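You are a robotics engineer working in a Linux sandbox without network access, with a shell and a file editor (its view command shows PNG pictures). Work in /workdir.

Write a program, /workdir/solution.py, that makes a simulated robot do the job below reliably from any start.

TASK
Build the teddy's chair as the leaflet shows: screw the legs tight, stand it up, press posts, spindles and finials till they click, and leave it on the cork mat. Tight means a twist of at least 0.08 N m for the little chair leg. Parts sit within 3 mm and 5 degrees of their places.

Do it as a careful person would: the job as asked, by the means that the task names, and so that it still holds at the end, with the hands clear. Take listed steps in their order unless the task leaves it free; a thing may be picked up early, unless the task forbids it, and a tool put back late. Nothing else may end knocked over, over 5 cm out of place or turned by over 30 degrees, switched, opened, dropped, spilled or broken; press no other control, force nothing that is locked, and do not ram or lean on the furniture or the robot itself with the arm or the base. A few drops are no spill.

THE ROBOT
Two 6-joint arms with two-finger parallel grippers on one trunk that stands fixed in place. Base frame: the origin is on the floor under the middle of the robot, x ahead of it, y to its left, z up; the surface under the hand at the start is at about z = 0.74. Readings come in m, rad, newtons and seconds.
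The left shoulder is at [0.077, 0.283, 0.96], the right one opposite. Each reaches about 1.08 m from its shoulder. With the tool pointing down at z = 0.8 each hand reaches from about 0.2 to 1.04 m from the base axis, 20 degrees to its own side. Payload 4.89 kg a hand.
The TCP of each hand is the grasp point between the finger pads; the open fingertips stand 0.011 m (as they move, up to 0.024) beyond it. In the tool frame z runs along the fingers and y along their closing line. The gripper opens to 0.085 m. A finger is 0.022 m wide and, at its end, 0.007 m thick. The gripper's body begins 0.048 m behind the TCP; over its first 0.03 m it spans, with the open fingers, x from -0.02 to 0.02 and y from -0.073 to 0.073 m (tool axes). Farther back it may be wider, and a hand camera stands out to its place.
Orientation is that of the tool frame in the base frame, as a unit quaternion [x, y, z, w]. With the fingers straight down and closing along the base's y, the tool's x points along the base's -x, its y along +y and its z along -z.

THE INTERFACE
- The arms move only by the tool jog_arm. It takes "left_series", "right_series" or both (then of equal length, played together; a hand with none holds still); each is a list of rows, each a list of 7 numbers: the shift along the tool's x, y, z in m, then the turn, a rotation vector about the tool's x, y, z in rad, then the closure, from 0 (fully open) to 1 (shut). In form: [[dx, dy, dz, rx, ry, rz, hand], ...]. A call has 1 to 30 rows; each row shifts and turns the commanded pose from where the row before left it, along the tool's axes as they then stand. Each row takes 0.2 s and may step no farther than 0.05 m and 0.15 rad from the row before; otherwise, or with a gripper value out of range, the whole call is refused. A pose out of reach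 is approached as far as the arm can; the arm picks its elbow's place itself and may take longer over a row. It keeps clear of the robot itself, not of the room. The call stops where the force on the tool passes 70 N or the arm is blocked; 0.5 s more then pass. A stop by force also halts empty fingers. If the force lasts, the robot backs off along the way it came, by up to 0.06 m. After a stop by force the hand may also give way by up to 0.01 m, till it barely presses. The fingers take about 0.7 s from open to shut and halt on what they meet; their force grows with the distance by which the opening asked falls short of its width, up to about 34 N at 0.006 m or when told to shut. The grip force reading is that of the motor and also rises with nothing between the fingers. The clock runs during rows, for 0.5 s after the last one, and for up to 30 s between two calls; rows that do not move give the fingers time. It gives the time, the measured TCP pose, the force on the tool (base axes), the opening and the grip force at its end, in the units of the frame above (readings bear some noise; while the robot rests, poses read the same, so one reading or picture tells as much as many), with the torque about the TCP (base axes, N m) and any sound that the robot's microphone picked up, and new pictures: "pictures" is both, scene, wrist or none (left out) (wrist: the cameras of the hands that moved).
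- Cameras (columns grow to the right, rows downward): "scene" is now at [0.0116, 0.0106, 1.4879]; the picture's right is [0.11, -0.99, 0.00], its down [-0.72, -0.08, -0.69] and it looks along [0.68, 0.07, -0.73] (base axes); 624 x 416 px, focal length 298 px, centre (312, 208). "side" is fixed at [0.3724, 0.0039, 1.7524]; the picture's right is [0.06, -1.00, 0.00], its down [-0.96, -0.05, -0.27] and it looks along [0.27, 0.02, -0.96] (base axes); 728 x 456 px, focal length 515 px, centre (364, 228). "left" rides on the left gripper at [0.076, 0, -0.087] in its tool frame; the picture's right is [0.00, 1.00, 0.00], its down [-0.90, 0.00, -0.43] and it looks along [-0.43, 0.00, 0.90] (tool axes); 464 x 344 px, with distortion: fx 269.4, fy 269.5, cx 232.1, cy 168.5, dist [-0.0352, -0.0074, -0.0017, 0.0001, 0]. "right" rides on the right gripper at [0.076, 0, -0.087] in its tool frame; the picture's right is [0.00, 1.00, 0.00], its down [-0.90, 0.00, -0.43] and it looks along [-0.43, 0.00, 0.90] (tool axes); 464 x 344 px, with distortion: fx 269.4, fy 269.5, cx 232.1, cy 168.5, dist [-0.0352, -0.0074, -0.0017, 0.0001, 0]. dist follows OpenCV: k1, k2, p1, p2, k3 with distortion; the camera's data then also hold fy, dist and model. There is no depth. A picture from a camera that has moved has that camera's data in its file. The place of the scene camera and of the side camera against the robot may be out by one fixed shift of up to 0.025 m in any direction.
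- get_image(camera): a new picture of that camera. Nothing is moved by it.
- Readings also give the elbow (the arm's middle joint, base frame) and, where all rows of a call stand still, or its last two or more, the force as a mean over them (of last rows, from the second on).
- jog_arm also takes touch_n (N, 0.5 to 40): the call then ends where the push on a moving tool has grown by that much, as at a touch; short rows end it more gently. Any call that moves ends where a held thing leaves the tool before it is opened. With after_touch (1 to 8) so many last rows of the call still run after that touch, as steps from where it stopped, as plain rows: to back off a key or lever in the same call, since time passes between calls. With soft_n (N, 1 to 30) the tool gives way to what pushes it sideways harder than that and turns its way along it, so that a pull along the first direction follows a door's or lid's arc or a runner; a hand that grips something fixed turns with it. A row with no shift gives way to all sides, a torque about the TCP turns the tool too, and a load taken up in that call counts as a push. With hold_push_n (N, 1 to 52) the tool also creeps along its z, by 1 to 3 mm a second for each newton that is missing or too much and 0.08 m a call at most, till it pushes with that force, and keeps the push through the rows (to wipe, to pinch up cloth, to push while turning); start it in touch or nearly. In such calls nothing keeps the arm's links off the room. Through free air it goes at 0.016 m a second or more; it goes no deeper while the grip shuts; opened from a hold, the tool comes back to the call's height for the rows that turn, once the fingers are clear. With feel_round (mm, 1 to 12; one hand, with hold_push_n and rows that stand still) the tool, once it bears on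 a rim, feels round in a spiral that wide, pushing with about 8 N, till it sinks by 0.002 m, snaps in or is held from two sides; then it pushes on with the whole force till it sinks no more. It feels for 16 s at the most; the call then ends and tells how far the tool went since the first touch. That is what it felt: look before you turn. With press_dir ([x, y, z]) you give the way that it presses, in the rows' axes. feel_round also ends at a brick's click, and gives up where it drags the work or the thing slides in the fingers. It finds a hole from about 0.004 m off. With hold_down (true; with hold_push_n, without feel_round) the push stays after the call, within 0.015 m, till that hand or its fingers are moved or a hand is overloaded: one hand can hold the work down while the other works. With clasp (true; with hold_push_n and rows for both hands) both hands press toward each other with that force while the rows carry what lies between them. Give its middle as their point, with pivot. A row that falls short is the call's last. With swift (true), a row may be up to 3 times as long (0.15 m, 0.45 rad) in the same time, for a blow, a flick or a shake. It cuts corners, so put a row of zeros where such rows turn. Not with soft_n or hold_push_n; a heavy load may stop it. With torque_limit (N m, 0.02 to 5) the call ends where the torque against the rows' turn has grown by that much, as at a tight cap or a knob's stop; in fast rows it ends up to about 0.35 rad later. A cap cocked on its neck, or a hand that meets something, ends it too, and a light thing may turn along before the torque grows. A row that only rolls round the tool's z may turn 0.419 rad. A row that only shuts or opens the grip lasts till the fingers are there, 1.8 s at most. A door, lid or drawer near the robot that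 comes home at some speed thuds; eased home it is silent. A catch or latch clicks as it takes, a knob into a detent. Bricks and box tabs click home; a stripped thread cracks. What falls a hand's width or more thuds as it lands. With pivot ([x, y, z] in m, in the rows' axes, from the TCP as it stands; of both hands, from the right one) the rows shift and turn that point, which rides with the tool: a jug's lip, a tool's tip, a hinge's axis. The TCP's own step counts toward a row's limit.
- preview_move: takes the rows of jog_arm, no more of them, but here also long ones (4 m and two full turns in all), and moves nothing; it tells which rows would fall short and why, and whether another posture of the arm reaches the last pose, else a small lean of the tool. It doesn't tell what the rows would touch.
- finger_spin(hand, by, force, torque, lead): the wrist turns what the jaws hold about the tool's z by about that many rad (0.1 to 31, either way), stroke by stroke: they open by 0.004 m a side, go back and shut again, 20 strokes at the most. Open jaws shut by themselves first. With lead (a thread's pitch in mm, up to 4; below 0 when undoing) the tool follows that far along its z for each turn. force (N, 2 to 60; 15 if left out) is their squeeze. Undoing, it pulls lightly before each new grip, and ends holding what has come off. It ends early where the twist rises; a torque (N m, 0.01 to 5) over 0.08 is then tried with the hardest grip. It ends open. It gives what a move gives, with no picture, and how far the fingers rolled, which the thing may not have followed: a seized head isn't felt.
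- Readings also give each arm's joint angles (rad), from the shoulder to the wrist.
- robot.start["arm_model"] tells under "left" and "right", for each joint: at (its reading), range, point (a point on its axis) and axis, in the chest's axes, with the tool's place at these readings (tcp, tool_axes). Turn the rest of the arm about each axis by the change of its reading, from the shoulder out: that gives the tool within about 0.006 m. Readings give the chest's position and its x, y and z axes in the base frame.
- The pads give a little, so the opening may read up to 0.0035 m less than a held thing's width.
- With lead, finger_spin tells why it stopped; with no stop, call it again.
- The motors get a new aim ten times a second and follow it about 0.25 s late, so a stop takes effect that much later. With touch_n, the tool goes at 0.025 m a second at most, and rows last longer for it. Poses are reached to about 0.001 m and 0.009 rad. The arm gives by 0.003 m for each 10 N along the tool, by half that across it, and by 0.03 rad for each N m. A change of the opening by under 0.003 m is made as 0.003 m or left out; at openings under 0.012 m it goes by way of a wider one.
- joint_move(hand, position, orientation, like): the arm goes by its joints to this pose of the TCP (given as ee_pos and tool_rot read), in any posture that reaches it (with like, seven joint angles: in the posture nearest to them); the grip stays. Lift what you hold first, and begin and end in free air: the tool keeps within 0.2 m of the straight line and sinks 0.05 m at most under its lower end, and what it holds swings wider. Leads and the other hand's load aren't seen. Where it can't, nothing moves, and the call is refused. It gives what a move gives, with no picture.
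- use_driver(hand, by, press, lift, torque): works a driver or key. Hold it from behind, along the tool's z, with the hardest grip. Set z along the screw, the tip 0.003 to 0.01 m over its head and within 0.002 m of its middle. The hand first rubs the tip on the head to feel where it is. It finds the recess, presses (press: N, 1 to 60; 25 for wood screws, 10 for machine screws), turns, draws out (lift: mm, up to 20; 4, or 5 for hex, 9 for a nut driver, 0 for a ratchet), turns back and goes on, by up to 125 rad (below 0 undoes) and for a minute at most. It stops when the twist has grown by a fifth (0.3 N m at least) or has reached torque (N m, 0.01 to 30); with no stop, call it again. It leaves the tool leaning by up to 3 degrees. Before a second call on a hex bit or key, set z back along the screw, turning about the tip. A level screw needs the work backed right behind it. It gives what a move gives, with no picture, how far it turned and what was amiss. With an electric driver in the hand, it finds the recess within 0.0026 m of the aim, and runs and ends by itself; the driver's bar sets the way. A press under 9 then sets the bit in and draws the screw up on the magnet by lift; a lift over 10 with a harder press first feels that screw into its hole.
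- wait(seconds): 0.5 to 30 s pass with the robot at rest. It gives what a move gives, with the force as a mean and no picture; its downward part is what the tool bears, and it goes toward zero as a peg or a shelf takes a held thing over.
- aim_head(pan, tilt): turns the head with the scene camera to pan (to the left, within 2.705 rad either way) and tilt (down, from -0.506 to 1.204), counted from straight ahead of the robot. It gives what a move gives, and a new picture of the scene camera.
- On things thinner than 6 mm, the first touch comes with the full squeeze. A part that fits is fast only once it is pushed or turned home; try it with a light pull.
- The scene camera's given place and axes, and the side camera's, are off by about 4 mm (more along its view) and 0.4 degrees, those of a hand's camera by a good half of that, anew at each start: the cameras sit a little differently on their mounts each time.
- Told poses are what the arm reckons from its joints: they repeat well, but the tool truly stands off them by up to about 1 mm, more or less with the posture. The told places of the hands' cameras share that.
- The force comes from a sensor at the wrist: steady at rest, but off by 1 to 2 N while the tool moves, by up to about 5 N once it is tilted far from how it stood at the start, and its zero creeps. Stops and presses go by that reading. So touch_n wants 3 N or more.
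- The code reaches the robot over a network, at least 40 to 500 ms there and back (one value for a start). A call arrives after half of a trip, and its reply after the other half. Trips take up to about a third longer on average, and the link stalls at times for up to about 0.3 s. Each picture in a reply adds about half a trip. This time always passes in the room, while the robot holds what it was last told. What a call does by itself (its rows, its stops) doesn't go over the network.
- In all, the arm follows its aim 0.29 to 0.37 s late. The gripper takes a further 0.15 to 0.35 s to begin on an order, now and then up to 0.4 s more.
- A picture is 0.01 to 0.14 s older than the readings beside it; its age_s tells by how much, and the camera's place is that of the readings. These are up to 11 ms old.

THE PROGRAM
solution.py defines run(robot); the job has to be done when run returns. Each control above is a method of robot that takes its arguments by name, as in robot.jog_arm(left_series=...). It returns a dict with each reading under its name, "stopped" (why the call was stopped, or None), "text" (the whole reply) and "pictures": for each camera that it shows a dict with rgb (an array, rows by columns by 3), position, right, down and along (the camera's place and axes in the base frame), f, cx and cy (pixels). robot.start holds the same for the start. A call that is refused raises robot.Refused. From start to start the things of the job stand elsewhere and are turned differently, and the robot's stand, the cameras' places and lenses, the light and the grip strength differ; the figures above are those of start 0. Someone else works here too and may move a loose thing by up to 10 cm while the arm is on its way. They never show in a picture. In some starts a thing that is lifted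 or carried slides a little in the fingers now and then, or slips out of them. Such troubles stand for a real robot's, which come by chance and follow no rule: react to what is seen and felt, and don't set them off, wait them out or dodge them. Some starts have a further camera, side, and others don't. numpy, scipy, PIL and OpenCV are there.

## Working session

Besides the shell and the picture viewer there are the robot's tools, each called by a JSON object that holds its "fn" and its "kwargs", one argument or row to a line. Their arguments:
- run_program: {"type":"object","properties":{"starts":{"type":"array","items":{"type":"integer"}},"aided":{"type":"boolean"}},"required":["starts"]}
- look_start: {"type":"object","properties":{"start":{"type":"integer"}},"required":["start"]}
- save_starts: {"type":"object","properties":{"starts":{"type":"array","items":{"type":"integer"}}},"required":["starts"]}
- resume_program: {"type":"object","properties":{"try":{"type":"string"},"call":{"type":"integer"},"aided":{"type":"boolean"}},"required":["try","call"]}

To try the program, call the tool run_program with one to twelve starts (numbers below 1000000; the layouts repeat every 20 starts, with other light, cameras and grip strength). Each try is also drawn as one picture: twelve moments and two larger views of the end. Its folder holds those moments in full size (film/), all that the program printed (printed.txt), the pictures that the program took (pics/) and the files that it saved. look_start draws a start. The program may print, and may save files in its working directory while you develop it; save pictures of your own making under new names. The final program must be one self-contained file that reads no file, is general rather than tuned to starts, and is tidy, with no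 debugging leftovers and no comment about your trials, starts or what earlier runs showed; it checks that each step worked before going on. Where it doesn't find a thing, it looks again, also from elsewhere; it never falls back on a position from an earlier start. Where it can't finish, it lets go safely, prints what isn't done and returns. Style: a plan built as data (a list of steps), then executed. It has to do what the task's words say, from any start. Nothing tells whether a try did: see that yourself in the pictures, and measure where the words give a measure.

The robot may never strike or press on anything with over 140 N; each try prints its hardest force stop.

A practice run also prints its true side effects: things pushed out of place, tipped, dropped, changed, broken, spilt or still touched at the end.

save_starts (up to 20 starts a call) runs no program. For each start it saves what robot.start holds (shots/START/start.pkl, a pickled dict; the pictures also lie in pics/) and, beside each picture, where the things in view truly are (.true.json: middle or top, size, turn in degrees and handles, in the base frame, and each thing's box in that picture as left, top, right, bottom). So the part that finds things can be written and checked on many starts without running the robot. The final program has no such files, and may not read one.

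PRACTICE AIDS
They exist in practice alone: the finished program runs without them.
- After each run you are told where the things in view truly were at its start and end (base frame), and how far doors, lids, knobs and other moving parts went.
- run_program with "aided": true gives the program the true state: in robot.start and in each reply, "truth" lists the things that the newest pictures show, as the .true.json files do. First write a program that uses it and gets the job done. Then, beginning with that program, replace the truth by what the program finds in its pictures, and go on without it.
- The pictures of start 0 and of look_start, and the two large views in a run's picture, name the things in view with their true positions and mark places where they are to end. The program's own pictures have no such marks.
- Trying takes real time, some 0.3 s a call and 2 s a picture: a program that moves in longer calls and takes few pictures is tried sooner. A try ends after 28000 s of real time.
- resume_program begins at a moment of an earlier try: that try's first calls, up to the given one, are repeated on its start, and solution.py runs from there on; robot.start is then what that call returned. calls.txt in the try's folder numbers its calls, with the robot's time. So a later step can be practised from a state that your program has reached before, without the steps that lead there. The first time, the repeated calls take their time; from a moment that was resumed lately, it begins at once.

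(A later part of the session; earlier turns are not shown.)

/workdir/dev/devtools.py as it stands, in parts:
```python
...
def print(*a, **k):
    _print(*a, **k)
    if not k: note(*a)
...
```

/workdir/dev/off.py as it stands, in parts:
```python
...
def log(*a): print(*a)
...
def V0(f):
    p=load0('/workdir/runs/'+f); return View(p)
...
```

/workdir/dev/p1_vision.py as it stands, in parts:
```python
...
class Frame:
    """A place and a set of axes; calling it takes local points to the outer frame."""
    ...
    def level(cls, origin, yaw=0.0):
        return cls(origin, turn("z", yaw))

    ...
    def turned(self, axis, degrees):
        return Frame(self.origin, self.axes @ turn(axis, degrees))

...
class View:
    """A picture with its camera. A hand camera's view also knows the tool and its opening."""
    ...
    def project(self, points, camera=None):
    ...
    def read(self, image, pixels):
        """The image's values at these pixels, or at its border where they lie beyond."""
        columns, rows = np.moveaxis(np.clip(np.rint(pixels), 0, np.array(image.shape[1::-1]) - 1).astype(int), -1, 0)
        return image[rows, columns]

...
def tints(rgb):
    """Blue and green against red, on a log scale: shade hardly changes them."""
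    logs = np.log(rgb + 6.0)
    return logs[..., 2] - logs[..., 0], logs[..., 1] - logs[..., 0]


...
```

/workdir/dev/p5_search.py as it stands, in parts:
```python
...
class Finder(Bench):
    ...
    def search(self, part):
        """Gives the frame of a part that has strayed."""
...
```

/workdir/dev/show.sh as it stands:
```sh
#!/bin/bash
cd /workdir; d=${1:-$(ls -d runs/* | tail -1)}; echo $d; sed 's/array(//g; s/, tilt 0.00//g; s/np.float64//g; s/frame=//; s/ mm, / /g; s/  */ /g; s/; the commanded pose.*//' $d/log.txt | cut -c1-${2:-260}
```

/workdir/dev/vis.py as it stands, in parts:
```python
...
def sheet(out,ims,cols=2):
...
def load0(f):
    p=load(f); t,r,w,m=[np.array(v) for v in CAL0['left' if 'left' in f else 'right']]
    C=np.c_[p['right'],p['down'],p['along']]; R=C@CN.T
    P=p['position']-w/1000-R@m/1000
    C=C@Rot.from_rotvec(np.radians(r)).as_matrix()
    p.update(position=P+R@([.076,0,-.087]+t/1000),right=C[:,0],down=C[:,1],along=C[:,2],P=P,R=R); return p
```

View /workdir/tmp/a.png

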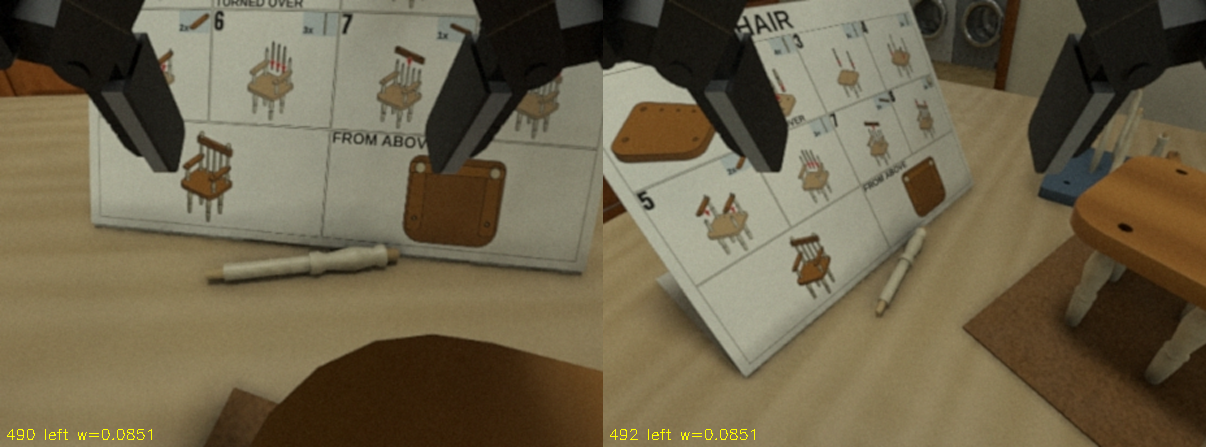

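```bash
cd /workdir && for s in 21 22 23 24 25 26 27 28 29 30 31 32; do bash dev/show.sh runs/023_start$s 400 | grep -A70 -B1 -E "INJECT [0-3] " | grep -E "carry|INJECT [0-3]|TEXT|TRUELOST|closely" | head -4 | sed -E "s/'name.*'centre': //; s/, 'size.*'yaw'//; s/, 'foot.*//" | cut -c1-190; echo; done; cat tmp/n1.py; cat dev/cases.py; cat dev/off.py
```

```text
#151 t=352.5 carry 26 [899, 917, 917, 917, 917, 917, 917, 899, 879, 879, 879, 883, 883, 883, 883, 883, 901, 901, 901, 901, 901, 901, 901, 901, 901, 901] 41
#151 t=352.5 INJECT 2 0.841280406438734 23
 TRUELOST 2 {[0.635, -0.323, 0.751]: 93.0, 'tilt': 89
#193 t=481.3 closely right Fit([ 693.7 -319.2 750.9] yaw 3.89, tilt 90.55, share=0.8041666666666667, shares=[0.8]))

#105 t=230.1 carry 24 [898, 898, 898, 898, 898, 916, 916, 916, 916, 898, 878, 878, 878, 878, 882, 900, 900, 900, 900, 900, 900, 900, 900, 900] 1
#105 t=230.1 INJECT 1 0.7237102253969158 18
#107 t=237.5 TEXT heard: thud
 TRUELOST 1 {[0.739, -0.199, 0.773]: -165.0, 'tilt': 89

#186 t=448.0 carry 20 [898, 898, 898, 898, 898, 898, 916, 916, 916, 916, 916, 898, 898, 878, 882, 882, 900, 900, 900, 900] -1
#186 t=448.0 INJECT 3 0.789915260120605 17
 TRUELOST 3 {[0.68, 0.088, 0.773]: -5.0, 'tilt': 89
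#227 t=573.5 closely left Fit([685.1 145.6 773.9] yaw -95.42, tilt 90.98, share=0.8617886178861789, shares=[0.86]))

#41 t=90.4 carry 15 [898, 916, 916, 916, 916, 916, 898, 878, 882, 882, 882, 900, 900, 900, 900] 0
#41 t=90.4 INJECT 0 0.2789187405757264 4
#44 t=95.6 TEXT heard: thud
 TRUELOST 0 {[0.505, -0.162, 0.011]: 63.0, 'tilt': 89

#97 t=204.6 carry 27 [898, 898, 898, 898, 898, 916, 916, 916, 916, 916, 898, 878, 878, 878, 882, 882, 900, 900, 900, 900, 900, 900, 900, 900, 900, 900, 900] 45
#97 t=204.6 INJECT 1 0.1100285003624966 3
 TRUELOST 1 {[0.824, 0.34, 0.77]: -169.0, 'tilt': 88
#138 t=312.2 closely left Fit([765.7 335. 771.9] yaw 5.11, tilt 91.67, share=0.8185654008438819, shares=[0.82]))

#40 t=107.8 carry 16 [899, 917, 917, 917, 917, 917, 899, 879, 879, 879, 883, 883, 901, 901, 901, 901] -3
#40 t=107.8 INJECT 0 0.8217179943444499 14
#47 t=123.6 carry 3 [1012, 974, 936] 0
#88 t=219.8 carry 18 [1032, 994, 956, 918, 908, 911, 914, 916, 898, 878, 878, 878, 882, 882, 900, 900, 900, 900] -2

#300 t=674.2 carry 21 [898, 898, 898, 898, 898, 916, 916, 916, 916, 898, 878, 878, 878, 878, 878, 882, 882, 900, 900, 900, 900] 0
#300 t=674.2 INJECT 3 0.5974334679995975 13
 TRUELOST 3 {[0.966, 0.111, 0.751]: 179.0, 'tilt': 89
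#343 t=791.2 closely left Fit([967.9 169.4 751.7] yaw 88.72, tilt 91.35, share=0.926530612244898, shares=[0.93]))

#157 t=333.3 carry 22 [898, 916, 916, 916, 916, 916, 898, 878, 878, 878, 882, 900, 900, 900, 900, 900, 900, 900, 900, 900, 900, 900] -3
#157 t=333.3 INJECT 2 0.29578204121169377 7
 TRUELOST 2 {[0.698, 0.086, 0.751]: 134.0, 'tilt': 89
#200 t=449.4 closely left Fit([740.2 125.8 751.2] yaw 43.67, tilt 90.80, share=0.7905982905982906, shares=[0.79]))

#40 t=89.1 carry 18 [899, 899, 917, 917, 917, 917, 899, 899, 879, 879, 883, 883, 883, 901, 901, 901, 901, 901] -3
#40 t=89.1 INJECT 0 0.8744827363573978 17
#42 t=95.6 TEXT heard: thud, thud
 TRUELOST 0 {[-0.905, 0.442, 0.011]: -141.0, 'tilt': 89

#40 t=94.7 carry 17 [898, 916, 916, 916, 916, 916, 898, 878, 878, 878, 878, 882, 882, 900, 900, 900, 900] 0
#40 t=94.7 INJECT 0 0.9376655102845985 17
 TRUELOST 0 {[0.751, -0.023, 0.773]: -104.0, 'tilt': 89
#83 t=209.8 closely left Fit([694.7 -8. 772.9] yaw -13.87, tilt 90.61, share=0.8625, shares=[0.86]))

#138 t=327.0 carry 29 [898, 898, 916, 916, 916, 916, 916, 903, 903, 903, 903, 903, 878, 879, 879, 879, 879, 883, 883, 883, 901, 901, 901, 901, 901, 906, 901, 901, 901] 90
#138 t=327.0 INJECT 2 0.7962922238052478 24
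 TRUELOST 2 {[0.583, -0.032, 0.772]: -63.0, 'tilt': 88
#183 t=457.7 closely left Fit([635.4 -6.3 774.1] yaw 25.58, tilt 91.77, share=0.831275720164609, shares=[0.83]))

#40 t=98.8 carry 16 [898, 898, 916, 916, 916, 916, 898, 898, 898, 878, 882, 882, 900, 900, 900, 900] -3
#40 t=98.8 INJECT 0 0.07796393973360187 1
 TRUELOST 0 {[0.71, 0.334, 0.818]: -68.0, 'tilt': 180
#81 t=197.4 closely left Fit([709.9 334. 759.6] yaw -159.25, tilt 0.11, share=0.8638743455497382, shares=[0.86]))

exec(open('/workdir/dev/off.py').read())
C=pickle.load(open('/workdir/tmp/cases.pkl','rb'))
for i in map(int,sys.argv[1:]):
    rn,k,ns,t=C[i]; j=J(rn,ns[0]); part=j.parts[k]; kind=part.kind
    a=np.radians(t['yaw']+90); fr=kind.along(np.array(t['centre']),np.array([np.cos(a),np.sin(a),0]))
    for arm in j.arms.values():
        for m in ('settle','creep_to','slide'): setattr(arm,m,lambda *a,**k:None)
    j.go=lambda *a:None
    print(i,kind.name,t['centre'],fr.axes@kind.lengthwise,'mat',j.mat); t0=time.time()
    j.plan_grasp(part,fr); print(f'{time.time()-t0:.1f}s'); t0=time.time()
    try: j.nudge(part,fr)
    except Trouble as e: print(e)
    print(f'{time.time()-t0:.1f}s')
import glob,pickle,re,ast,numpy as np
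def cases(pattern='runs/02[2-9]_start*'):
    """lost-part cases: first group of wide views for each loss, with the true centre and a good close fit if any"""
    out=[]
    for run in sorted(glob.glob('/workdir/'+pattern)):
        try: L=open(run+'/log.txt').read().split('\n')
        except OSError: continue
        files=sorted(glob.glob(run+'/v*.pkl')); wide=[]
        for f in files:
            d=pickle.load(open(f,'rb'))
            if d['tag']: wide.append((int(f[-8:-4]),d['tag'][1]))
        groups=[]
        for n,k in wide:
            if groups and groups[-1][0]==k and n-groups[-1][1][-1]<5: groups[-1][1].append(n)
            else: groups.append((k,[n]))
        last=0; seen=set()
        for i,l in enumerate(L):
            m=re.match(r'#(\d+)',l)
            if m: last=int(m.group(1))
            if 'TRUELOST' in l:
                k=int(l.split()[1]); t=ast.literal_eval(l[l.index('{'):])
                g=[g for g in groups if g[0]==k and g[1][0]>=last]
                key=(k,tuple(np.round(t['centre'],2)))
                if g and key not in seen:
                    seen.add(key); out.append((run.split('/')[-1],k,g[0][1],t))
    return out
if __name__=='__main__':
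    C=cases(); pickle.dump(C,open('/workdir/tmp/cases.pkl','wb'))
    for i,c in enumerate(C): print(i,c[0],c[1],c[2][0],len(c[2]),c[3]['name'],c[3]['centre'],c[3]['yaw'],c[3]['tilt'])
# offline helpers
import sys,glob,pickle,time
sys.path.insert(0,'/workdir/dev')
exec(''.join(open(f).read() for f in sorted(glob.glob('/workdir/dev/p[1-3]*.py'))))
from vis import sheet, load, load0
np.set_printoptions(precision=2, suppress=True, linewidth=220)
def log(*a): print(*a)
MOUNT0={'left':Frame(CAMERA_PLACE+mm(-0.08,-0.63,0.09),CAMERA_AXES@Rotation.from_rotvec(np.radians([.22,.11,.24])).as_matrix()),
        'right':Frame(CAMERA_PLACE+mm(.32,-.57,-1.5),CAMERA_AXES@Rotation.from_rotvec(np.radians([.14,.26,-.02])).as_matrix())}
def V(run,n,mount0=False):
    d=pickle.load(open(glob.glob(f'/workdir/runs/{run}/v{int(n):04d}.pkl')[0],'rb'))
    v=View(d['picture'],Frame(*d['tool']),MOUNT0[d['side']] if mount0 else Frame(*d['mount']),d['opening']); v.side=d['side']; v.n=n
    return v
def V0(f):
    p=load0('/workdir/runs/'+f); return View(p)
def draw(view,items,sc=3,box=None,flip=None):
    im=cv2.resize(np.clip(view.rgb[...,::-1],0,255).astype(np.uint8),None,fx=sc,fy=sc,interpolation=cv2.INTER_CUBIC)
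    allp=[]
    for model,frame,*col in items:
        for e in model.outline(frame,view.camera.origin):
            P=frame(e.points); px=(view.project(P)+0.5)*sc-0.5; allp.append(px)
            for q,s in zip(px,view.shows(P)):
                cv2.circle(im,(int(q[0]*16),int(q[1]*16)),14,(col[0] if col else (0,255,0)) if s else (0,0,255),-1,cv2.LINE_AA,4)
    if box=='auto':
        a=np.concatenate(allp); lo=np.maximum(a.min(0)-40,0).astype(int); hi=(a.max(0)+40).astype(int); im=im[lo[1]:hi[1],lo[0]:hi[0]]
    if flip or (flip is None and view.tool is not None): im=im[::-1,::-1]
    return np.ascontiguousarray(im)

def ortho(v,f,xr,yr,res=0.3,z=0):
    x,y=np.meshgrid(np.arange(*xr,res),np.arange(yr[1],yr[0],-res)); P=f(np.stack([x,y,0*x+z],-1)*MM)
    im=np.clip(v.colours(P)[...,::-1],0,255).astype(np.uint8).copy(); ov=im.copy()
    for g in range(int(np.ceil(xr[0]/10))*10,xr[1],10): u=int((g-xr[0])/res); cv2.line(ov,(u,0),(u,im.shape[0]),(255,255,0)); cv2.putText(im,str(g),(u-8,10),0,.3,(255,255,255))
    for g in range(int(np.ceil(yr[0]/10))*10,yr[1],10): u=int((yr[1]-g)/res); cv2.line(ov,(0,u),(im.shape[1],u),(255,255,0)); cv2.putText(im,str(g),(0,u+3),0,.3,(255,255,255))
    return cv2.addWeighted(im,.85,ov,.15,0)

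def M(shape,*blinds): return Model([(shape,Frame())],blinds)
def at(h): return Frame([h[0],h[1],0])
def D(run,n): return pickle.load(open(glob.glob(f'/workdir/runs/{run}/v{int(n):04d}.pkl')[0],'rb'))
def F(x): return Frame(x[1],x[2])
def printed(run): return open((glob.glob(f'/workdir/runs/{run}/log.txt')+glob.glob(f'/workdir/runs/{run}/printed.txt'))[0]).read().split('\n')
def J(run,n):
    """a Job with the state saved in a view, for offline planning"""
    g=globals(); exec(''.join(open(f).read() for f in sorted(glob.glob('/workdir/dev/p[4-9]*.py'))),g)
    d=D(run,n)
    class R: pass
    r=R(); r.start={'time_s':0}
    for s,sg in (('left',1),('right',-1)):
        r.start.update({s+'_gripper_width':0.085,s+'_ee_pos':[0.5,0.5*sg,1.08],s+'_tool_rot':[0,1,0,0]})
    j=Job(r)
    def back(x):
        if isinstance(x,tuple) and x and x[0]=='F': return Frame(x[1],x[2])
        if isinstance(x,tuple) and x and x[0]=='A': return np.array(x[1])
        if isinstance(x,tuple) and x and x[0]=='P': return j.parts[x[1]]
        if isinstance(x,dict): return {k:back(v) for k,v in x.items()}
        return x
    st=d['state']
    for o,dd in [(j,st['job']),(j.left,st['left']),(j.right,st['right']),*zip(j.parts,st['parts'])]:
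        for k,v in dd.items(): setattr(o,k,back(v))
    return j
def true_part(*a): pass
def trace(*a): pass
```

```bash
cd /workdir && cat dev/p1_vision.py
```

```text
"""Builds the teddy's chair with two arms, guided by the hand cameras and the wrist sensors."""

import itertools
import re
from collections import namedtuple
from functools import cached_property, lru_cache

import cv2
import numpy as np
from scipy.ndimage import gaussian_filter1d, map_coordinates
from scipy.optimize import least_squares
from scipy.spatial.distance import cdist
from scipy.spatial.transform import Rotation, Slerp

MM = 0.001
UP = np.array([0.0, 0.0, 1.0])


class Trouble(Exception):
    """A step did not work."""


def check(condition, complaint):
    if not condition:
        raise Trouble(complaint)


# ---------------------------------------------------------------- geometry

def turn(axis, degrees):
    return Rotation.from_euler(axis, degrees, degrees=True).as_matrix()


def unit(vectors):
    return vectors / np.linalg.norm(vectors, axis=-1, keepdims=True)


def mm(*values):
    return np.array(values, float) * MM


def wrap(degrees, period=360.0):
    return (degrees + period / 2) % period - period / 2


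class Frame:
    """A place and a set of axes; calling it takes local points to the outer frame."""

    def __init__(self, origin=(0.0, 0.0, 0.0), axes=np.eye(3)):
        self.origin = np.array(origin, float)
        self.axes = np.array(axes, float)

    @classmethod
    def level(cls, origin, yaw=0.0):
        return cls(origin, turn("z", yaw))

    def __call__(self, points):
        return np.asarray(points, float) @ self.axes.T + self.origin

    def __matmul__(self, other):
        return Frame(self(other.origin), self.axes @ other.axes)

    def __repr__(self):
        return f"{np.round(self.origin / MM, 1)} mm, yaw {self.yaw:.2f}, tilt {self.tilt:.2f}"

    def local(self, points):
        return (np.asarray(points, float) - self.origin) @ self.axes

    def inverse(self):
        return Frame(-self.origin @ self.axes, self.axes.T)

    def shifted(self, shift):
        return Frame(self.origin + shift, self.axes)

    def raised(self, height):
        return self.shifted(UP * height)

    def at_height(self, z):
        return self.raised(z - self.origin[2])

    def turned(self, axis, degrees):
        return Frame(self.origin, self.axes @ turn(axis, degrees))

    def backed(self, distance):
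        return self.shifted(-distance * self.axes[:, 2])

    def angle_to(self, other):
        return np.degrees(Rotation.from_matrix(self.axes.T @ other.axes).magnitude())

    def distance_to(self, other):
        return np.linalg.norm(self.origin - other.origin)

    @property
    def yaw(self):
        return np.degrees(np.arctan2(-self.axes[0, 1], self.axes[1, 1]))

    @property
    def tilt(self):
        return np.degrees(np.arccos(np.clip(self.axes[2, 2], -1, 1)))


def pointing_down(yaw=0.0, pitch=0.0):
    """Tool axes with the camera looking toward yaw and the fingers swung that way by pitch."""
    return turn("z", yaw) @ turn("y", 180 - pitch)


# ---------------------------------------------------------------- pictures

CAMERA_PLACE = mm(76, 0, -87)
CAMERA_AXES = np.array([[0, 1, 0], [-0.90254, 0, -0.43061], [-0.43061, 0, 0.90254]]).T
GAZE = turn("y", -19.5) @ UP
RED = np.array([1.0, 0.0, 0.0])
WARM = np.array([1.0, 0.0, -1.0])


def outlook(point, yaw, pitch, distance):
    """The tool's frame from which its camera sees the point at this distance, clear of the fingers."""
    axes = pointing_down(yaw, pitch)
    return Frame(point - axes @ (CAMERA_PLACE + distance * GAZE), axes)


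class View:
    """A picture with its camera. A hand camera's view also knows the tool and its opening."""

    def __init__(self, picture, tool=None, mount=None, opening=None):
        self.rgb = np.asarray(picture["rgb"], np.float32)
        self.focal = np.array([picture["f"], picture.get("fy", picture["f"])])
        self.centre = np.array([picture["cx"], picture["cy"]])
        self.lens = np.array(picture.get("dist", np.zeros(5)), float)
        axes = np.array([picture[key] for key in ("right", "down", "along")], float).T
        self.camera = Frame(picture["position"], Rotation.from_matrix(axes).as_matrix())
        self.tool, self.opening = None, opening
        if tool is not None:
            self.tool = Frame(tool.origin, self.camera.axes @ CAMERA_AXES.T)
            self.camera = self.tool @ mount

    def project(self, points, camera=None):
        local = (camera or self.camera).local(points)
        depth = np.maximum(local[..., 2], 1e-6)
        x, y = np.clip(local[..., 0] / depth, -2, 2), np.clip(local[..., 1] / depth, -2, 2)
        k1, k2, p1, p2, k3 = self.lens
        square = x * x + y * y
        gain = 1 + np.minimum(square, 2) * (k1 + np.minimum(square, 2) * (k2 + k3))
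        bent = np.stack([x * gain + 2 * p1 * x * y + p2 * (square + 2 * x * x),
                         y * gain + p1 * (square + 2 * y * y) + 2 * p2 * x * y], axis=-1)
        return self.centre + self.focal * bent

    def colours(self, points):
        pixels = self.project(points)
        where = [pixels[..., 1], pixels[..., 0]]
        return np.stack([map_coordinates(self.rgb[..., c], where, order=1, mode="nearest")
                         for c in range(3)], axis=-1)

    def shows(self, points, margin=2):
        """Whether the points lie in the picture and are not behind the fingers."""
        pixels = self.project(points)
        size = np.array(self.rgb.shape[1::-1]) - 1
        seen = np.all((pixels >= margin) & (pixels <= size - margin), axis=-1)
        if self.tool is None:
            return seen
        eye = self.tool.local(self.camera.origin)
        ray = self.tool.local(points) - eye
        for face in mm(13, 0, -13):
            share = (face - eye[0]) / np.minimum(ray[..., 0], -1e-6)
            side = np.abs(eye[1] + share * ray[..., 1]) - self.opening / 2
            back = 27 * MM - (eye[2] + share * ray[..., 2])
            seen &= ~((share < 1) & (back > 0) & (side > -2 * MM) & (side < 12 * MM + 0.7 * back))
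        return seen

    def rays(self, pixels):
        matrix = np.array([[self.focal[0], 0, self.centre[0]], [0, self.focal[1], self.centre[1]], [0, 0, 1]])
        flat = cv2.undistortPoints(np.array(pixels, float).reshape(-1, 1, 2), matrix, self.lens)[:, 0]
        return unit(np.c_[flat, np.ones(len(flat))] @ self.camera.axes.T).reshape(*np.shape(pixels)[:-1], 3)

    @cached_property
    def all_rays(self):
        return self.rays(np.stack(np.indices(self.rgb.shape[:2])[::-1], axis=-1))

    @cached_property
    def clear(self):
        """For each pixel, whether it shows the room and not the fingers."""
        return self.shows(self.camera.origin + 0.3 * self.all_rays)

    @cached_property
    def edges(self):
        """For each pixel a complex number: up to 1 at a clear edge, at twice its normal's angle."""
        logs = cv2.GaussianBlur(np.log(self.rgb + 16), (0, 0), 0.8)
        slope = np.gradient(logs, axis=1) + 1j * np.gradient(logs, axis=0)
        field = np.sum(slope ** 2, axis=-1) / (np.sum(np.abs(slope) ** 2, axis=-1) + 0.03 ** 2) * self.clear
        real, imaginary = (cv2.GaussianBlur(part, (0, 0), 0.7) for part in (field.real, field.imag))
        return real + 1j * imaginary

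    def read(self, image, pixels):
        """The image's values at these pixels, or at its border where they lie beyond."""
        columns, rows = np.moveaxis(np.clip(np.rint(pixels), 0, np.array(image.shape[1::-1]) - 1).astype(int), -1, 0)
        return image[rows, columns]

    def pixel_size(self, points):
        return np.linalg.norm(points - self.camera.origin, axis=-1) / self.focal[0]


class Map:
    """A view redrawn from straight above, true to scale in the plane of its centre."""

    def __init__(self, view, centre, half, cell):
        self.cell = cell
        counts = np.round(np.broadcast_to(half, 2) / cell).astype(int)
        x, y = np.mgrid[-counts[0]:counts[0] + 1, -counts[1]:counts[1] + 1] * cell
        self.points = centre + np.stack([x, y, np.zeros_like(x)], axis=-1)
        self.rgb = view.colours(self.points)
        self.seen = view.shows(self.points)

    def blurred(self, image, width):
        return cv2.GaussianBlur(np.asarray(image, np.float32), (0, 0), width / self.cell)


def tints(rgb):
    """Blue and green against red, on a log scale: shade hardly changes them."""
    logs = np.log(rgb + 6.0)
    return logs[..., 2] - logs[..., 0], logs[..., 1] - logs[..., 0]


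def match_rectangle(chart, mask, size):
    """The level frame of the rectangle that best covers the mask, and the share it fills."""
    image = np.where(chart.seen, np.where(mask, 1.0, -1.0), 0.0).astype(np.float32)
    reach = int((np.hypot(*size) / 2 + 20 * MM) / chart.cell)
    x, y = np.mgrid[-reach:reach + 1, -reach:reach + 1] * chart.cell
    best = (-np.inf, None)
    for yaw in np.arange(-90, 90, 3.0):
        cos, sin = np.cos(np.radians(yaw)), np.sin(np.radians(yaw))
        outside = np.maximum(np.abs(x * cos + y * sin) - size[0] / 2,
                             np.abs(y * cos - x * sin) - size[1] / 2)
        inner, rim = outside < 0, (outside >= 0) & (outside < 15 * MM)
        kernel = (inner / inner.sum() - 0.5 * rim / rim.sum()).astype(np.float32)
        score = cv2.filter2D(image, -1, kernel, borderType=cv2.BORDER_CONSTANT)
        peak = np.unravel_index(np.argmax(score), score.shape)
        if score[peak] > best[0]:
            best = (score[peak], Frame.level(chart.points[peak], yaw))
    return best[1], (best[0] + 0.5) / 2


# ---------------------------------------------------------------- shapes

# Points on an outline. The key is the colour mix that drops on the outer side; without a key
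# any change of colour counts.
Edges = namedtuple("Edges", "points tangents outward key")


def only(edges, keep):
    return Edges(*(column[keep] for column in edges[:3]), edges.key)


def placed_edges(shape, frame, eye):
    return [Edges(frame(edges.points), edges.tangents @ frame.axes.T, edges.outward @ frame.axes.T, edges.key)
            for edges in shape.edges(frame.local(eye))]


def box_distance(excess):
    """The signed distance from a box, given how far points lie beyond its sides."""
    return np.linalg.norm(np.maximum(excess, 0), axis=-1) + np.minimum(excess.max(axis=-1), 0)


class Board:
    """A flat piece. Corners are x, y, radius, anticlockwise; holes and bores are x, y, radius.

    Holes show as dark spots, while the room is seen through bores. Pegs are shapes with frames.
    """

    def __init__(self, corners, bottom, top, holes=(), bores=(), pegs=(), key=None, spacing=4 * MM):
        self.bottom, self.top = bottom, top
        self.centre = UP * (bottom + top) / 2
        self.half = np.r_[corners[:, :2].max(axis=0), (top - bottom) / 2]
        self.rounding = corners[:2, 2]
        self.holes, self.bores, self.pegs, self.key = holes, bores, pegs, key
        middles = corners[:, :2] - np.sign(corners[:, :2]) * corners[:, 2:]
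        rim = []
        for k, radius in enumerate(corners[:, 2]):
            start = np.arctan2(*np.sign(corners[k, 1::-1])) - np.pi / 4
            for angle in np.arange(start, start + np.pi / 2, spacing / radius):
                normal = np.array([np.cos(angle), np.sin(angle)])
                rim.append([*middles[k] + radius * normal, top, *normal, 0])
            normal = np.array([-np.sin(start), np.cos(start)])
            first, last = (middles[n % 4] + corners[n % 4, 2] * normal for n in (k, k + 1))
            for share in np.arange(0, 1, spacing / np.linalg.norm(last - first)):
                rim.append([*first + share * (last - first), top, *normal, 0])
        self.rim, self.normals = np.split(np.array(rim), 2, axis=1)
        self.side = self.rim[self.normals[:, 1] > 1e-6][:, :2].T
        self.side = self.side[:, np.argsort(self.side[0])]

    @staticmethod
    def ring(x, y, radius, z, key):
        angles = np.linspace(0, 2 * np.pi, int(6 * radius / MM), endpoint=False)
        radial = np.c_[np.cos(angles), np.sin(angles), np.zeros(len(angles))]
        return Edges([x, y, z] + radius * radial, np.cross(UP, radial), -radial, key)

    def edges(self, eye):
        points = self.rim.copy()
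        points[np.sum((eye - points) * self.normals, axis=1) > 0, 2] = self.bottom
        found = [Edges(points, np.cross(UP, self.normals), self.normals, self.key)]
        found += [self.ring(*hole, self.top, RED) for hole in self.holes]
        for bore in self.bores:
            upper, lower = (self.ring(*bore, z, None) for z in (self.top, self.bottom))
            found.append(only(upper, np.sum((eye - upper.points) * upper.outward, axis=1) < 0))
            found.append(lower)
        for peg in self.pegs:
            found += placed_edges(*peg, eye)
        return found

    def distance(self, points):
        excess = np.abs(points - self.centre) - self.half
        radius = np.where(points[..., 0] > 0, *self.rounding)
        beside = box_distance(excess[..., :2] + radius[..., None]) - radius
        return box_distance(np.stack([beside, excess[..., 2]], axis=-1))

    def holds(self, points, margin):
        x, y, z = np.moveaxis(points, -1, 0)
        inside = (np.abs(y) < np.interp(x, *self.side, -1, -1) + margin)
        inside &= (z > self.bottom - margin) & (z < self.top + margin)
        for across, along, bore in self.bores:
            inside &= np.hypot(x - across, y - along) > bore - margin
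        return inside


class Lathe:
    """A turned piece. The profile lists height and radius from the bottom up."""

    def __init__(self, profile, spacing=2.5 * MM):
        self.heights, self.radii = np.transpose(profile)
        self.bottom, self.top, self.spacing = self.heights[0], self.heights[-1], spacing
        self.centre = UP * (self.bottom + self.top) / 2
        self.half = np.array([self.radii.max(), self.radii.max(), (self.top - self.bottom) / 2])
        path = np.array([[self.bottom, 0], *profile, [self.top, 0]])
        along = np.r_[0, np.cumsum(np.linalg.norm(np.diff(path, axis=0), axis=1))]
        fine = np.arange(0, along[-1], 0.02 * MM)
        z, r = (gaussian_filter1d(np.interp(fine, along, column), 20) for column in path.T)
        lean = np.arctan2(-np.gradient(r), np.gradient(z))
        effort = (0.7 * fine + 30 * MM * np.r_[0, np.cumsum(np.abs(np.diff(lean)))]) / spacing
        picks = np.searchsorted(effort, np.arange(1, effort[-1] - 1))
        self.path = z[picks], r[picks], lean[picks]

    def edges(self, eye):
        z, r, lean = self.path
        cosine = (r + np.tan(lean) * (z - eye[2])) / np.hypot(*eye[:2])
        k = np.tile(np.flatnonzero(np.abs(cosine) < 1), 2)
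        angle = np.arctan2(eye[1], eye[0]) + np.arccos(cosine[k]) * np.repeat([1, -1], len(k) // 2)
        radial = np.c_[np.cos(angle), np.sin(angle), np.zeros(len(k))]
        points = r[k, None] * radial + z[k, None] * UP
        outward = np.cos(lean[k, None]) * radial + np.sin(lean[k, None]) * UP
        spread = np.unique(np.round(points / self.spacing), axis=0, return_index=True)[1]
        return [only(Edges(points, np.cross(outward, unit(points - eye)), outward, None), spread)]

    def distance(self, points):
        x, y, z = np.moveaxis(points - self.centre, -1, 0)
        return box_distance(np.stack([np.hypot(x, y), np.abs(z)], axis=-1) - self.half[1:])

    def holds(self, points, margin):
        radius = np.interp(points[..., 2], self.heights, self.radii + margin, 0, 0)
        return np.hypot(points[..., 0], points[..., 1]) < radius


class Model:
    """Shapes at their frames, and blinds: solids in the base frame that hide what lies behind them."""

    SIGHT = np.r_[mm(*np.arange(-14, 14, 0.7)), mm(*np.arange(14, 240, 3))]

    def __init__(self, members, blinds=(), groups=slice(None)):
        self.members, self.blinds, self.groups = list(members), list(blinds), groups

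    @classmethod
    def of(cls, shape, blinds=(), groups=slice(None)):
        return cls([(shape, Frame())], blinds, groups)

    def outline(self, frame, eye):
        """The Edges, in the model's frame, that are seen from eye when it stands at this frame."""
        eye, solids = frame.local(eye), self.members + [(shape, frame.inverse() @ at) for shape, at in self.blinds]
        return [only(edges, ~self.hidden(edges, eye, solids, own)) for own, member in enumerate(self.members)
                for edges in placed_edges(*member, eye)[self.groups]]

    def hidden(self, edges, eye, solids, own):
        starts, rays = edges.points + 0.4 * MM * edges.outward, unit(eye - edges.points)
        hidden = np.zeros(len(starts), bool)
        for k, (shape, frame) in enumerate(solids):
            behind = k == own and isinstance(shape, Lathe)
            sight = self.SIGHT if behind else self.SIGHT[self.SIGHT > 0]
            near = meets(shape, frame.local(starts), rays @ frame.axes, 2 * MM)
            lines = frame.local(starts[near])[:, None] + sight[:, None] * (rays[near] @ frame.axes)[:, None]
            hidden[near] |= shape.holds(lines, 0.0 if k == own else 0.6 * MM).any(axis=1)
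        return hidden


def box_corners(shape, frame, margin=0.0):
    return frame(shape.centre + np.array(list(itertools.product((-1, 1), repeat=3))) * (shape.half + margin))


def meets(shape, starts, rays, margin=0.0):
    """Whether rays from these starts pass through the box round the shape."""
    rays = np.where(np.abs(rays) < 1e-9, 1e-9, rays)
    middle, half = (shape.centre - starts) / rays, (shape.half + margin) / np.abs(rays)
    return np.maximum((middle - half).max(axis=-1), 0) < (middle + half).min(axis=-1)


def in_sight(solids, points, eye, margin=0.0):
    """Whether none of the solids stands between eye and the points."""
    rays = eye - points
    return ~np.any([meets(shape, frame.local(points), rays @ frame.axes, margin) for shape, frame in solids], axis=0)


def clearance(solids, points, radii=0.0):
    """The least room between balls about the points and the solids, which are shapes with frames."""
    return min((np.min(shape.distance(frame.local(points)) - radii) for shape, frame in solids), default=1.0)


def lift_needed(solids, points, radii):
    """For each row of points, how far balls about them must rise to pass over the solids."""
    lifts = []
    for shape, frame in solids:
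        heights = box_corners(shape, frame)[:, 2]
        beside = shape.distance(frame.local(points * [1, 1, 0] + UP * heights.mean()))
        lifts.append(np.where(beside < radii, heights.max() + radii - points[..., 2], -np.inf))
    return np.max(lifts, axis=(0, 2))


# ---------------------------------------------------------------- finding shapes in pictures

Fit = namedtuple("Fit", "frame share shares")
SHIFT = (0, 1)
LEVEL = (0, 1, 5)
FLOATING = (0, 1, 2, 5)


def grid(*spans, step):
    """All shifts up to the given spans along x, y and z."""
    lines = [np.arange(-int(span / step), int(span / step) + 1) * step for span in spans]
    return np.stack(np.meshgrid(*lines), axis=-1).reshape(-1, 3)


def rate_outline(views, model, frame, shifts):
    """For each shift of the frame, how well the outline runs along edges of the views: 0 to 1."""
    total = 0.0
    for view in views:
        edges = model.outline(frame, view.camera.origin)
        points = frame(np.concatenate([e.points for e in edges]))
        tangents = np.concatenate([e.tangents for e in edges]) @ frame.axes.T
        run = (view.project(points + MM * tangents) - view.project(points)) @ [1, 1j]
        found = view.read(view.edges, view.project(points + shifts[:, None]))
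        total += np.mean(-(found * np.exp(-2j * np.angle(run))).real, axis=1)
    return total / len(views)


def search_outline(views, model, frames, shifts):
    """The best of the frames with the best of the shifts, and its rating."""
    ratings = np.array([rate_outline(views, model, frame, shifts) for frame in frames])
    k, n = np.unravel_index(np.argmax(ratings), ratings.shape)
    return frames[k].shifted(shifts[n]), ratings[k, n]


def find_level(views, model, guess, span, turning, free=LEVEL):
    """Fits a thing that stands level within span and turning (degrees) of the guess."""
    frames = [guess @ Frame.level((0, 0, 0), yaw) for yaw in np.arange(-(turning // 2), turning // 2 + 1) * 2]
    frame, _ = search_outline(views, model, frames, grid(span, span, 0, step=max(1.5 * MM, span / 40)))
    return fit_outline(views, model, frame, free if turning else SHIFT, reaches=(3, 2, 1.2))


def measure_edges(view, frame, edges, reach):
    """For each edge point: its place, the way across it, and the offset and strength found."""
    points = frame(edges.points)
    across = unit(np.cross(points - view.camera.origin, edges.tangents @ frame.axes.T))
    across *= np.sign(np.sum(across * (edges.outward @ frame.axes.T), axis=1))[:, None]
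    pixel = view.pixel_size(points)
    count = int(np.ceil(3 * reach / view.pixel_size(frame.origin))) + 2
    step = (reach / (count - 2))
    line = points[:, None] + np.arange(-count - 4, count + 5)[:, None] * step * across[:, None]
    slope = -gaussian_filter1d(view.colours(line), 1.5, axis=1, order=1)[:, 4:-4]
    slope = np.linalg.norm(slope, axis=-1) if edges.key is None else slope @ edges.key
    peak = 1 + np.argmax(slope[:, 1:-1], axis=1)
    low, mid, high = (slope[np.arange(len(peak)), peak + k] for k in (-1, 0, 1))
    bend = np.minimum(low - 2 * mid + high, -1e-6)
    offset = (peak - count + np.clip((low - high) / (2 * bend), -1, 1)) * step
    strength = np.where((mid >= low) & (mid >= high), mid * pixel / step, 0)
    seen = view.shows(line[:, count + 4 + np.array([-4, 0, 4])]).all(axis=1)
    return points, across, offset, strength, pixel, seen


def fit_outline(views, model, frame, free=LEVEL, reaches=(4, 2, 1.2), faint=3.0):
    """Moves frame along and about the free axes (0-2, 3-5) until the model lies on edges."""
    free = list(free)
    for reach in mm(*reaches):
        found = [(k, measure_edges(view, frame, edges, reach)) for view in views
                 for k, edges in enumerate(model.outline(frame, view.camera.origin))]
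        group = np.concatenate([np.full(len(m[0]), k) for k, m in found])
        points, across, offset, strength, pixel, seen = (
            np.concatenate(column) for column in zip(*(m for _, m in found)))
        usable = seen & (strength > faint)
        motion = np.c_[across, np.cross(points - frame.origin, across)]
        motion = np.c_[motion[:, :3] @ frame.axes, motion[:, 3:] @ frame.axes][:, free]
        swell = np.eye(found[-1][0] + 1)[group]
        design, wanted = np.c_[motion, swell] / pixel[:, None], offset / pixel
        prior = np.diag([1 / (10 * MM) if axis < 3 else 1 / 0.1 for axis in free]
                        + [1 / (0.15 * MM)] * swell.shape[1])
        change = np.zeros(design.shape[1])
        for width in np.geomspace(max(reach / np.median(pixel), 0.6), 0.4, 8):
            weight = usable / (1 + ((wanted - design @ change) / width) ** 2) ** 2
            normal = design.T @ (design * weight[:, None]) + prior ** 2
            change = np.linalg.solve(normal, design.T @ (weight * wanted))
        twist = np.zeros(6)
        twist[free] = change[:len(free)]
        frame = frame @ Frame(twist[:3], Rotation.from_rotvec(twist[3:]).as_matrix())
    good = usable & (np.abs(wanted - design @ change) < 0.8)
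    shares = (good @ swell) / np.maximum(seen @ swell, 0.5 * swell.sum(axis=0) + 0.1)
    return Fit(frame, good.sum() / max(seen.sum(), 0.3 * len(seen), 1), shares)
```

```bash
cd /workdir && ls runs/023_start21/pics | head -5; cat > tmp/l1.py <<'E'
exec(open('/workdir/dev/off.py').read())
ims=[]
for s in range(21,33):
    f=sorted(glob.glob(f'/workdir/runs/023_start{s}/pics/*scene.png'))[1]
    im=cv2.imread(f)[20:230,170:450]; im=cv2.resize(im,None,fx=1.4,fy=1.4,interpolation=cv2.INTER_CUBIC); cv2.putText(im,str(s)+f[-14:],(4,285),0,.5,(0,255,255)); ims.append(im)
sheet('/workdir/tmp/a.png',ims,4)
E
python3 tmp/l1.py
```

```text
000_left.json
000_left.png
000_right.json
000_right.png
000_scene.json
```

View /workdir/tmp/a.png

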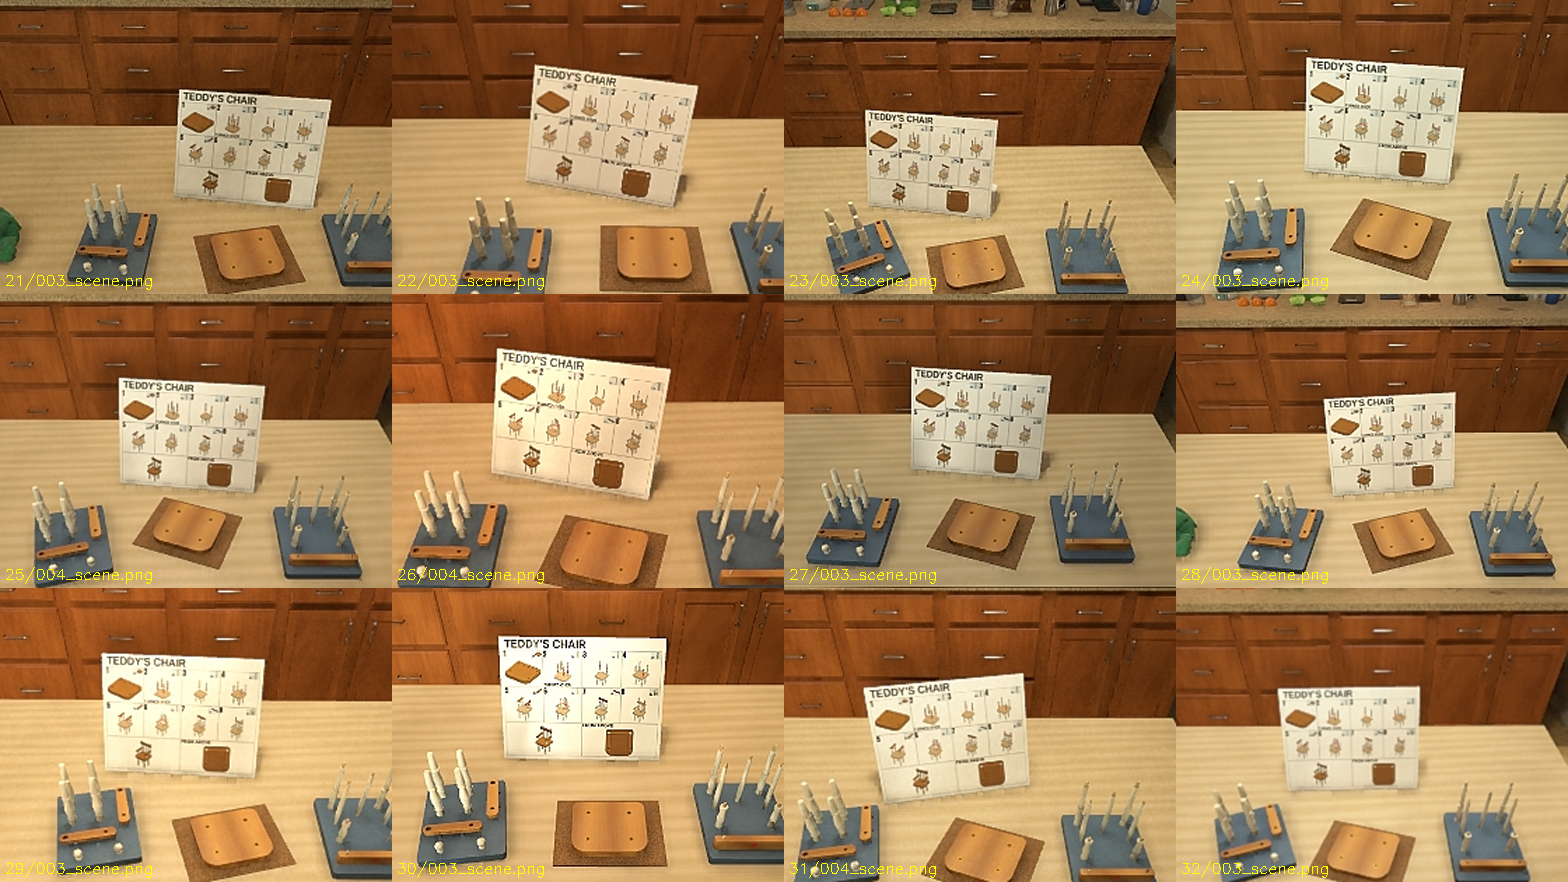

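```bash
cd /workdir && cat > tmp/l2.py <<'E'
exec(open('/workdir/dev/off.py').read())
import re
for s in range(21,33):
    f=sorted(glob.glob(f'/workdir/runs/023_start{s}/pics/*scene.png'))[1]
    v=V0(f.split('runs/')[1][:-4]) if 0 else View(load0(f))
    blue,green=tints(v.rgb); t=np.median(blue[130:230,150:480]); 
    lum=v.rgb.sum(-1)
    m=((blue>t+0.22)&(blue<t+0.8)&(lum>0.8*np.median(lum[130:230,150:480]))).astype(np.uint8)
    m=cv2.morphologyEx(m,cv2.MORPH_CLOSE,np.ones((3,3))); m=cv2.morphologyEx(m,cv2.MORPH_OPEN,np.ones((5,5)))
    m[:,:200]=0; m[:,450:]=0; m[:45]=0; m[190:]=0
    c=max(cv2.findContours(m,cv2.RETR_EXTERNAL,cv2.CHAIN_APPROX_NONE)[0],key=cv2.contourArea); q=cv2.approxPolyN(cv2.convexHull(c),4)[0].astype(float) if hasattr(cv2,'approxPolyN') else cv2.approxPolyDP(cv2.convexHull(c),8,True)[:,0].astype(float)
    q=q[np.argsort(q[:,1])]; top=q[:2][np.argsort(q[:2,0])]; bot=q[2:][np.argsort(q[2:,0])]; Q=np.r_[bot,top]
    def res(p):
        fr=Frame.level([p[0],p[1],.743],p[2]).turned('y',-p[5])
        return (v.project(fr([[0,p[3]/2,0],[0,-p[3]/2,0],[p[4],p[3]/2,0],[p[4],-p[3]/2,0]]))-Q).ravel()
    r=least_squares(res,[.9,0,0,.35,.25,55]); 
    mat=re.search(r'survey \[\s*([-\d.]+)\s+([-\d.]+)',open(f'/workdir/runs/023_start{s}/log.txt').read())
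    print(s,r.x*[1000,1000,1,1000,1000,1],np.abs(r.fun).max(),r.x[:2]*1000-[float(mat[1]),float(mat[2])])
E
grep -n "def load0" -A8 dev/vis.py; python3 tmp/l2.py
```

```text
44:def load0(f):
45-    p=load(f); t,r,w,m=[np.array(v) for v in CAL0['left' if 'left' in f else 'right']]
46-    C=np.c_[p['right'],p['down'],p['along']]; R=C@CN.T
47-    P=p['position']-w/1000-R@m/1000
48-    C=C@Rot.from_rotvec(np.radians(r)).as_matrix()
49-    p.update(position=P+R@([.076,0,-.087]+t/1000),right=C[:,0],down=C[:,1],along=C[:,2],P=P,R=R); return p
21 [ 907.54 -134.     -8.72  416.12  298.07   59.24] 0.22758109677243965 [231.54 -10.  ]
22 [921.03 -22.16 -15.5  414.95 295.95  63.95] 0.23704906358682365 [245.03 117.84]
23 [894.07 176.54  -8.38 416.85 299.15  60.76] 1.8870537837806864 [250.07 144.54]
24 [1005.79   -7.25   -8.08  414.49  297.65   64.41] 0.09402134661192463 [253.79  32.75]
25 [955.77  35.05  -6.45 422.7  300.29  58.18] 0.2222235746958745 [199.77   7.05]
26 [907.07  52.81 -14.26 421.63 300.97  61.41] 1.3821680657500224 [251.07  80.81]
27 [1023.11   22.79   -7.75  416.29  299.35   61.37] 0.2897735772868373 [271.11  18.79]
28 [972.14 -73.55   7.37 422.91 302.23  58.3 ] 0.059158408144099894 [236.14   6.45]
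29 [948.45  52.67  -5.19 411.81 296.03  62.37] 0.47707853857826876 [264.45 124.67]
30 [990.85  19.74  -1.02 410.9  294.94  60.94] 0.6916693564425032 [274.85  59.74]
31 [882.84  64.24  11.96 413.69 300.52  65.52] 0.0886701077238854 [246.84  68.24]
32 [944.08  70.24   1.43 418.35 296.97  66.54] 0.4300100964197213 [300.08  38.24]
```

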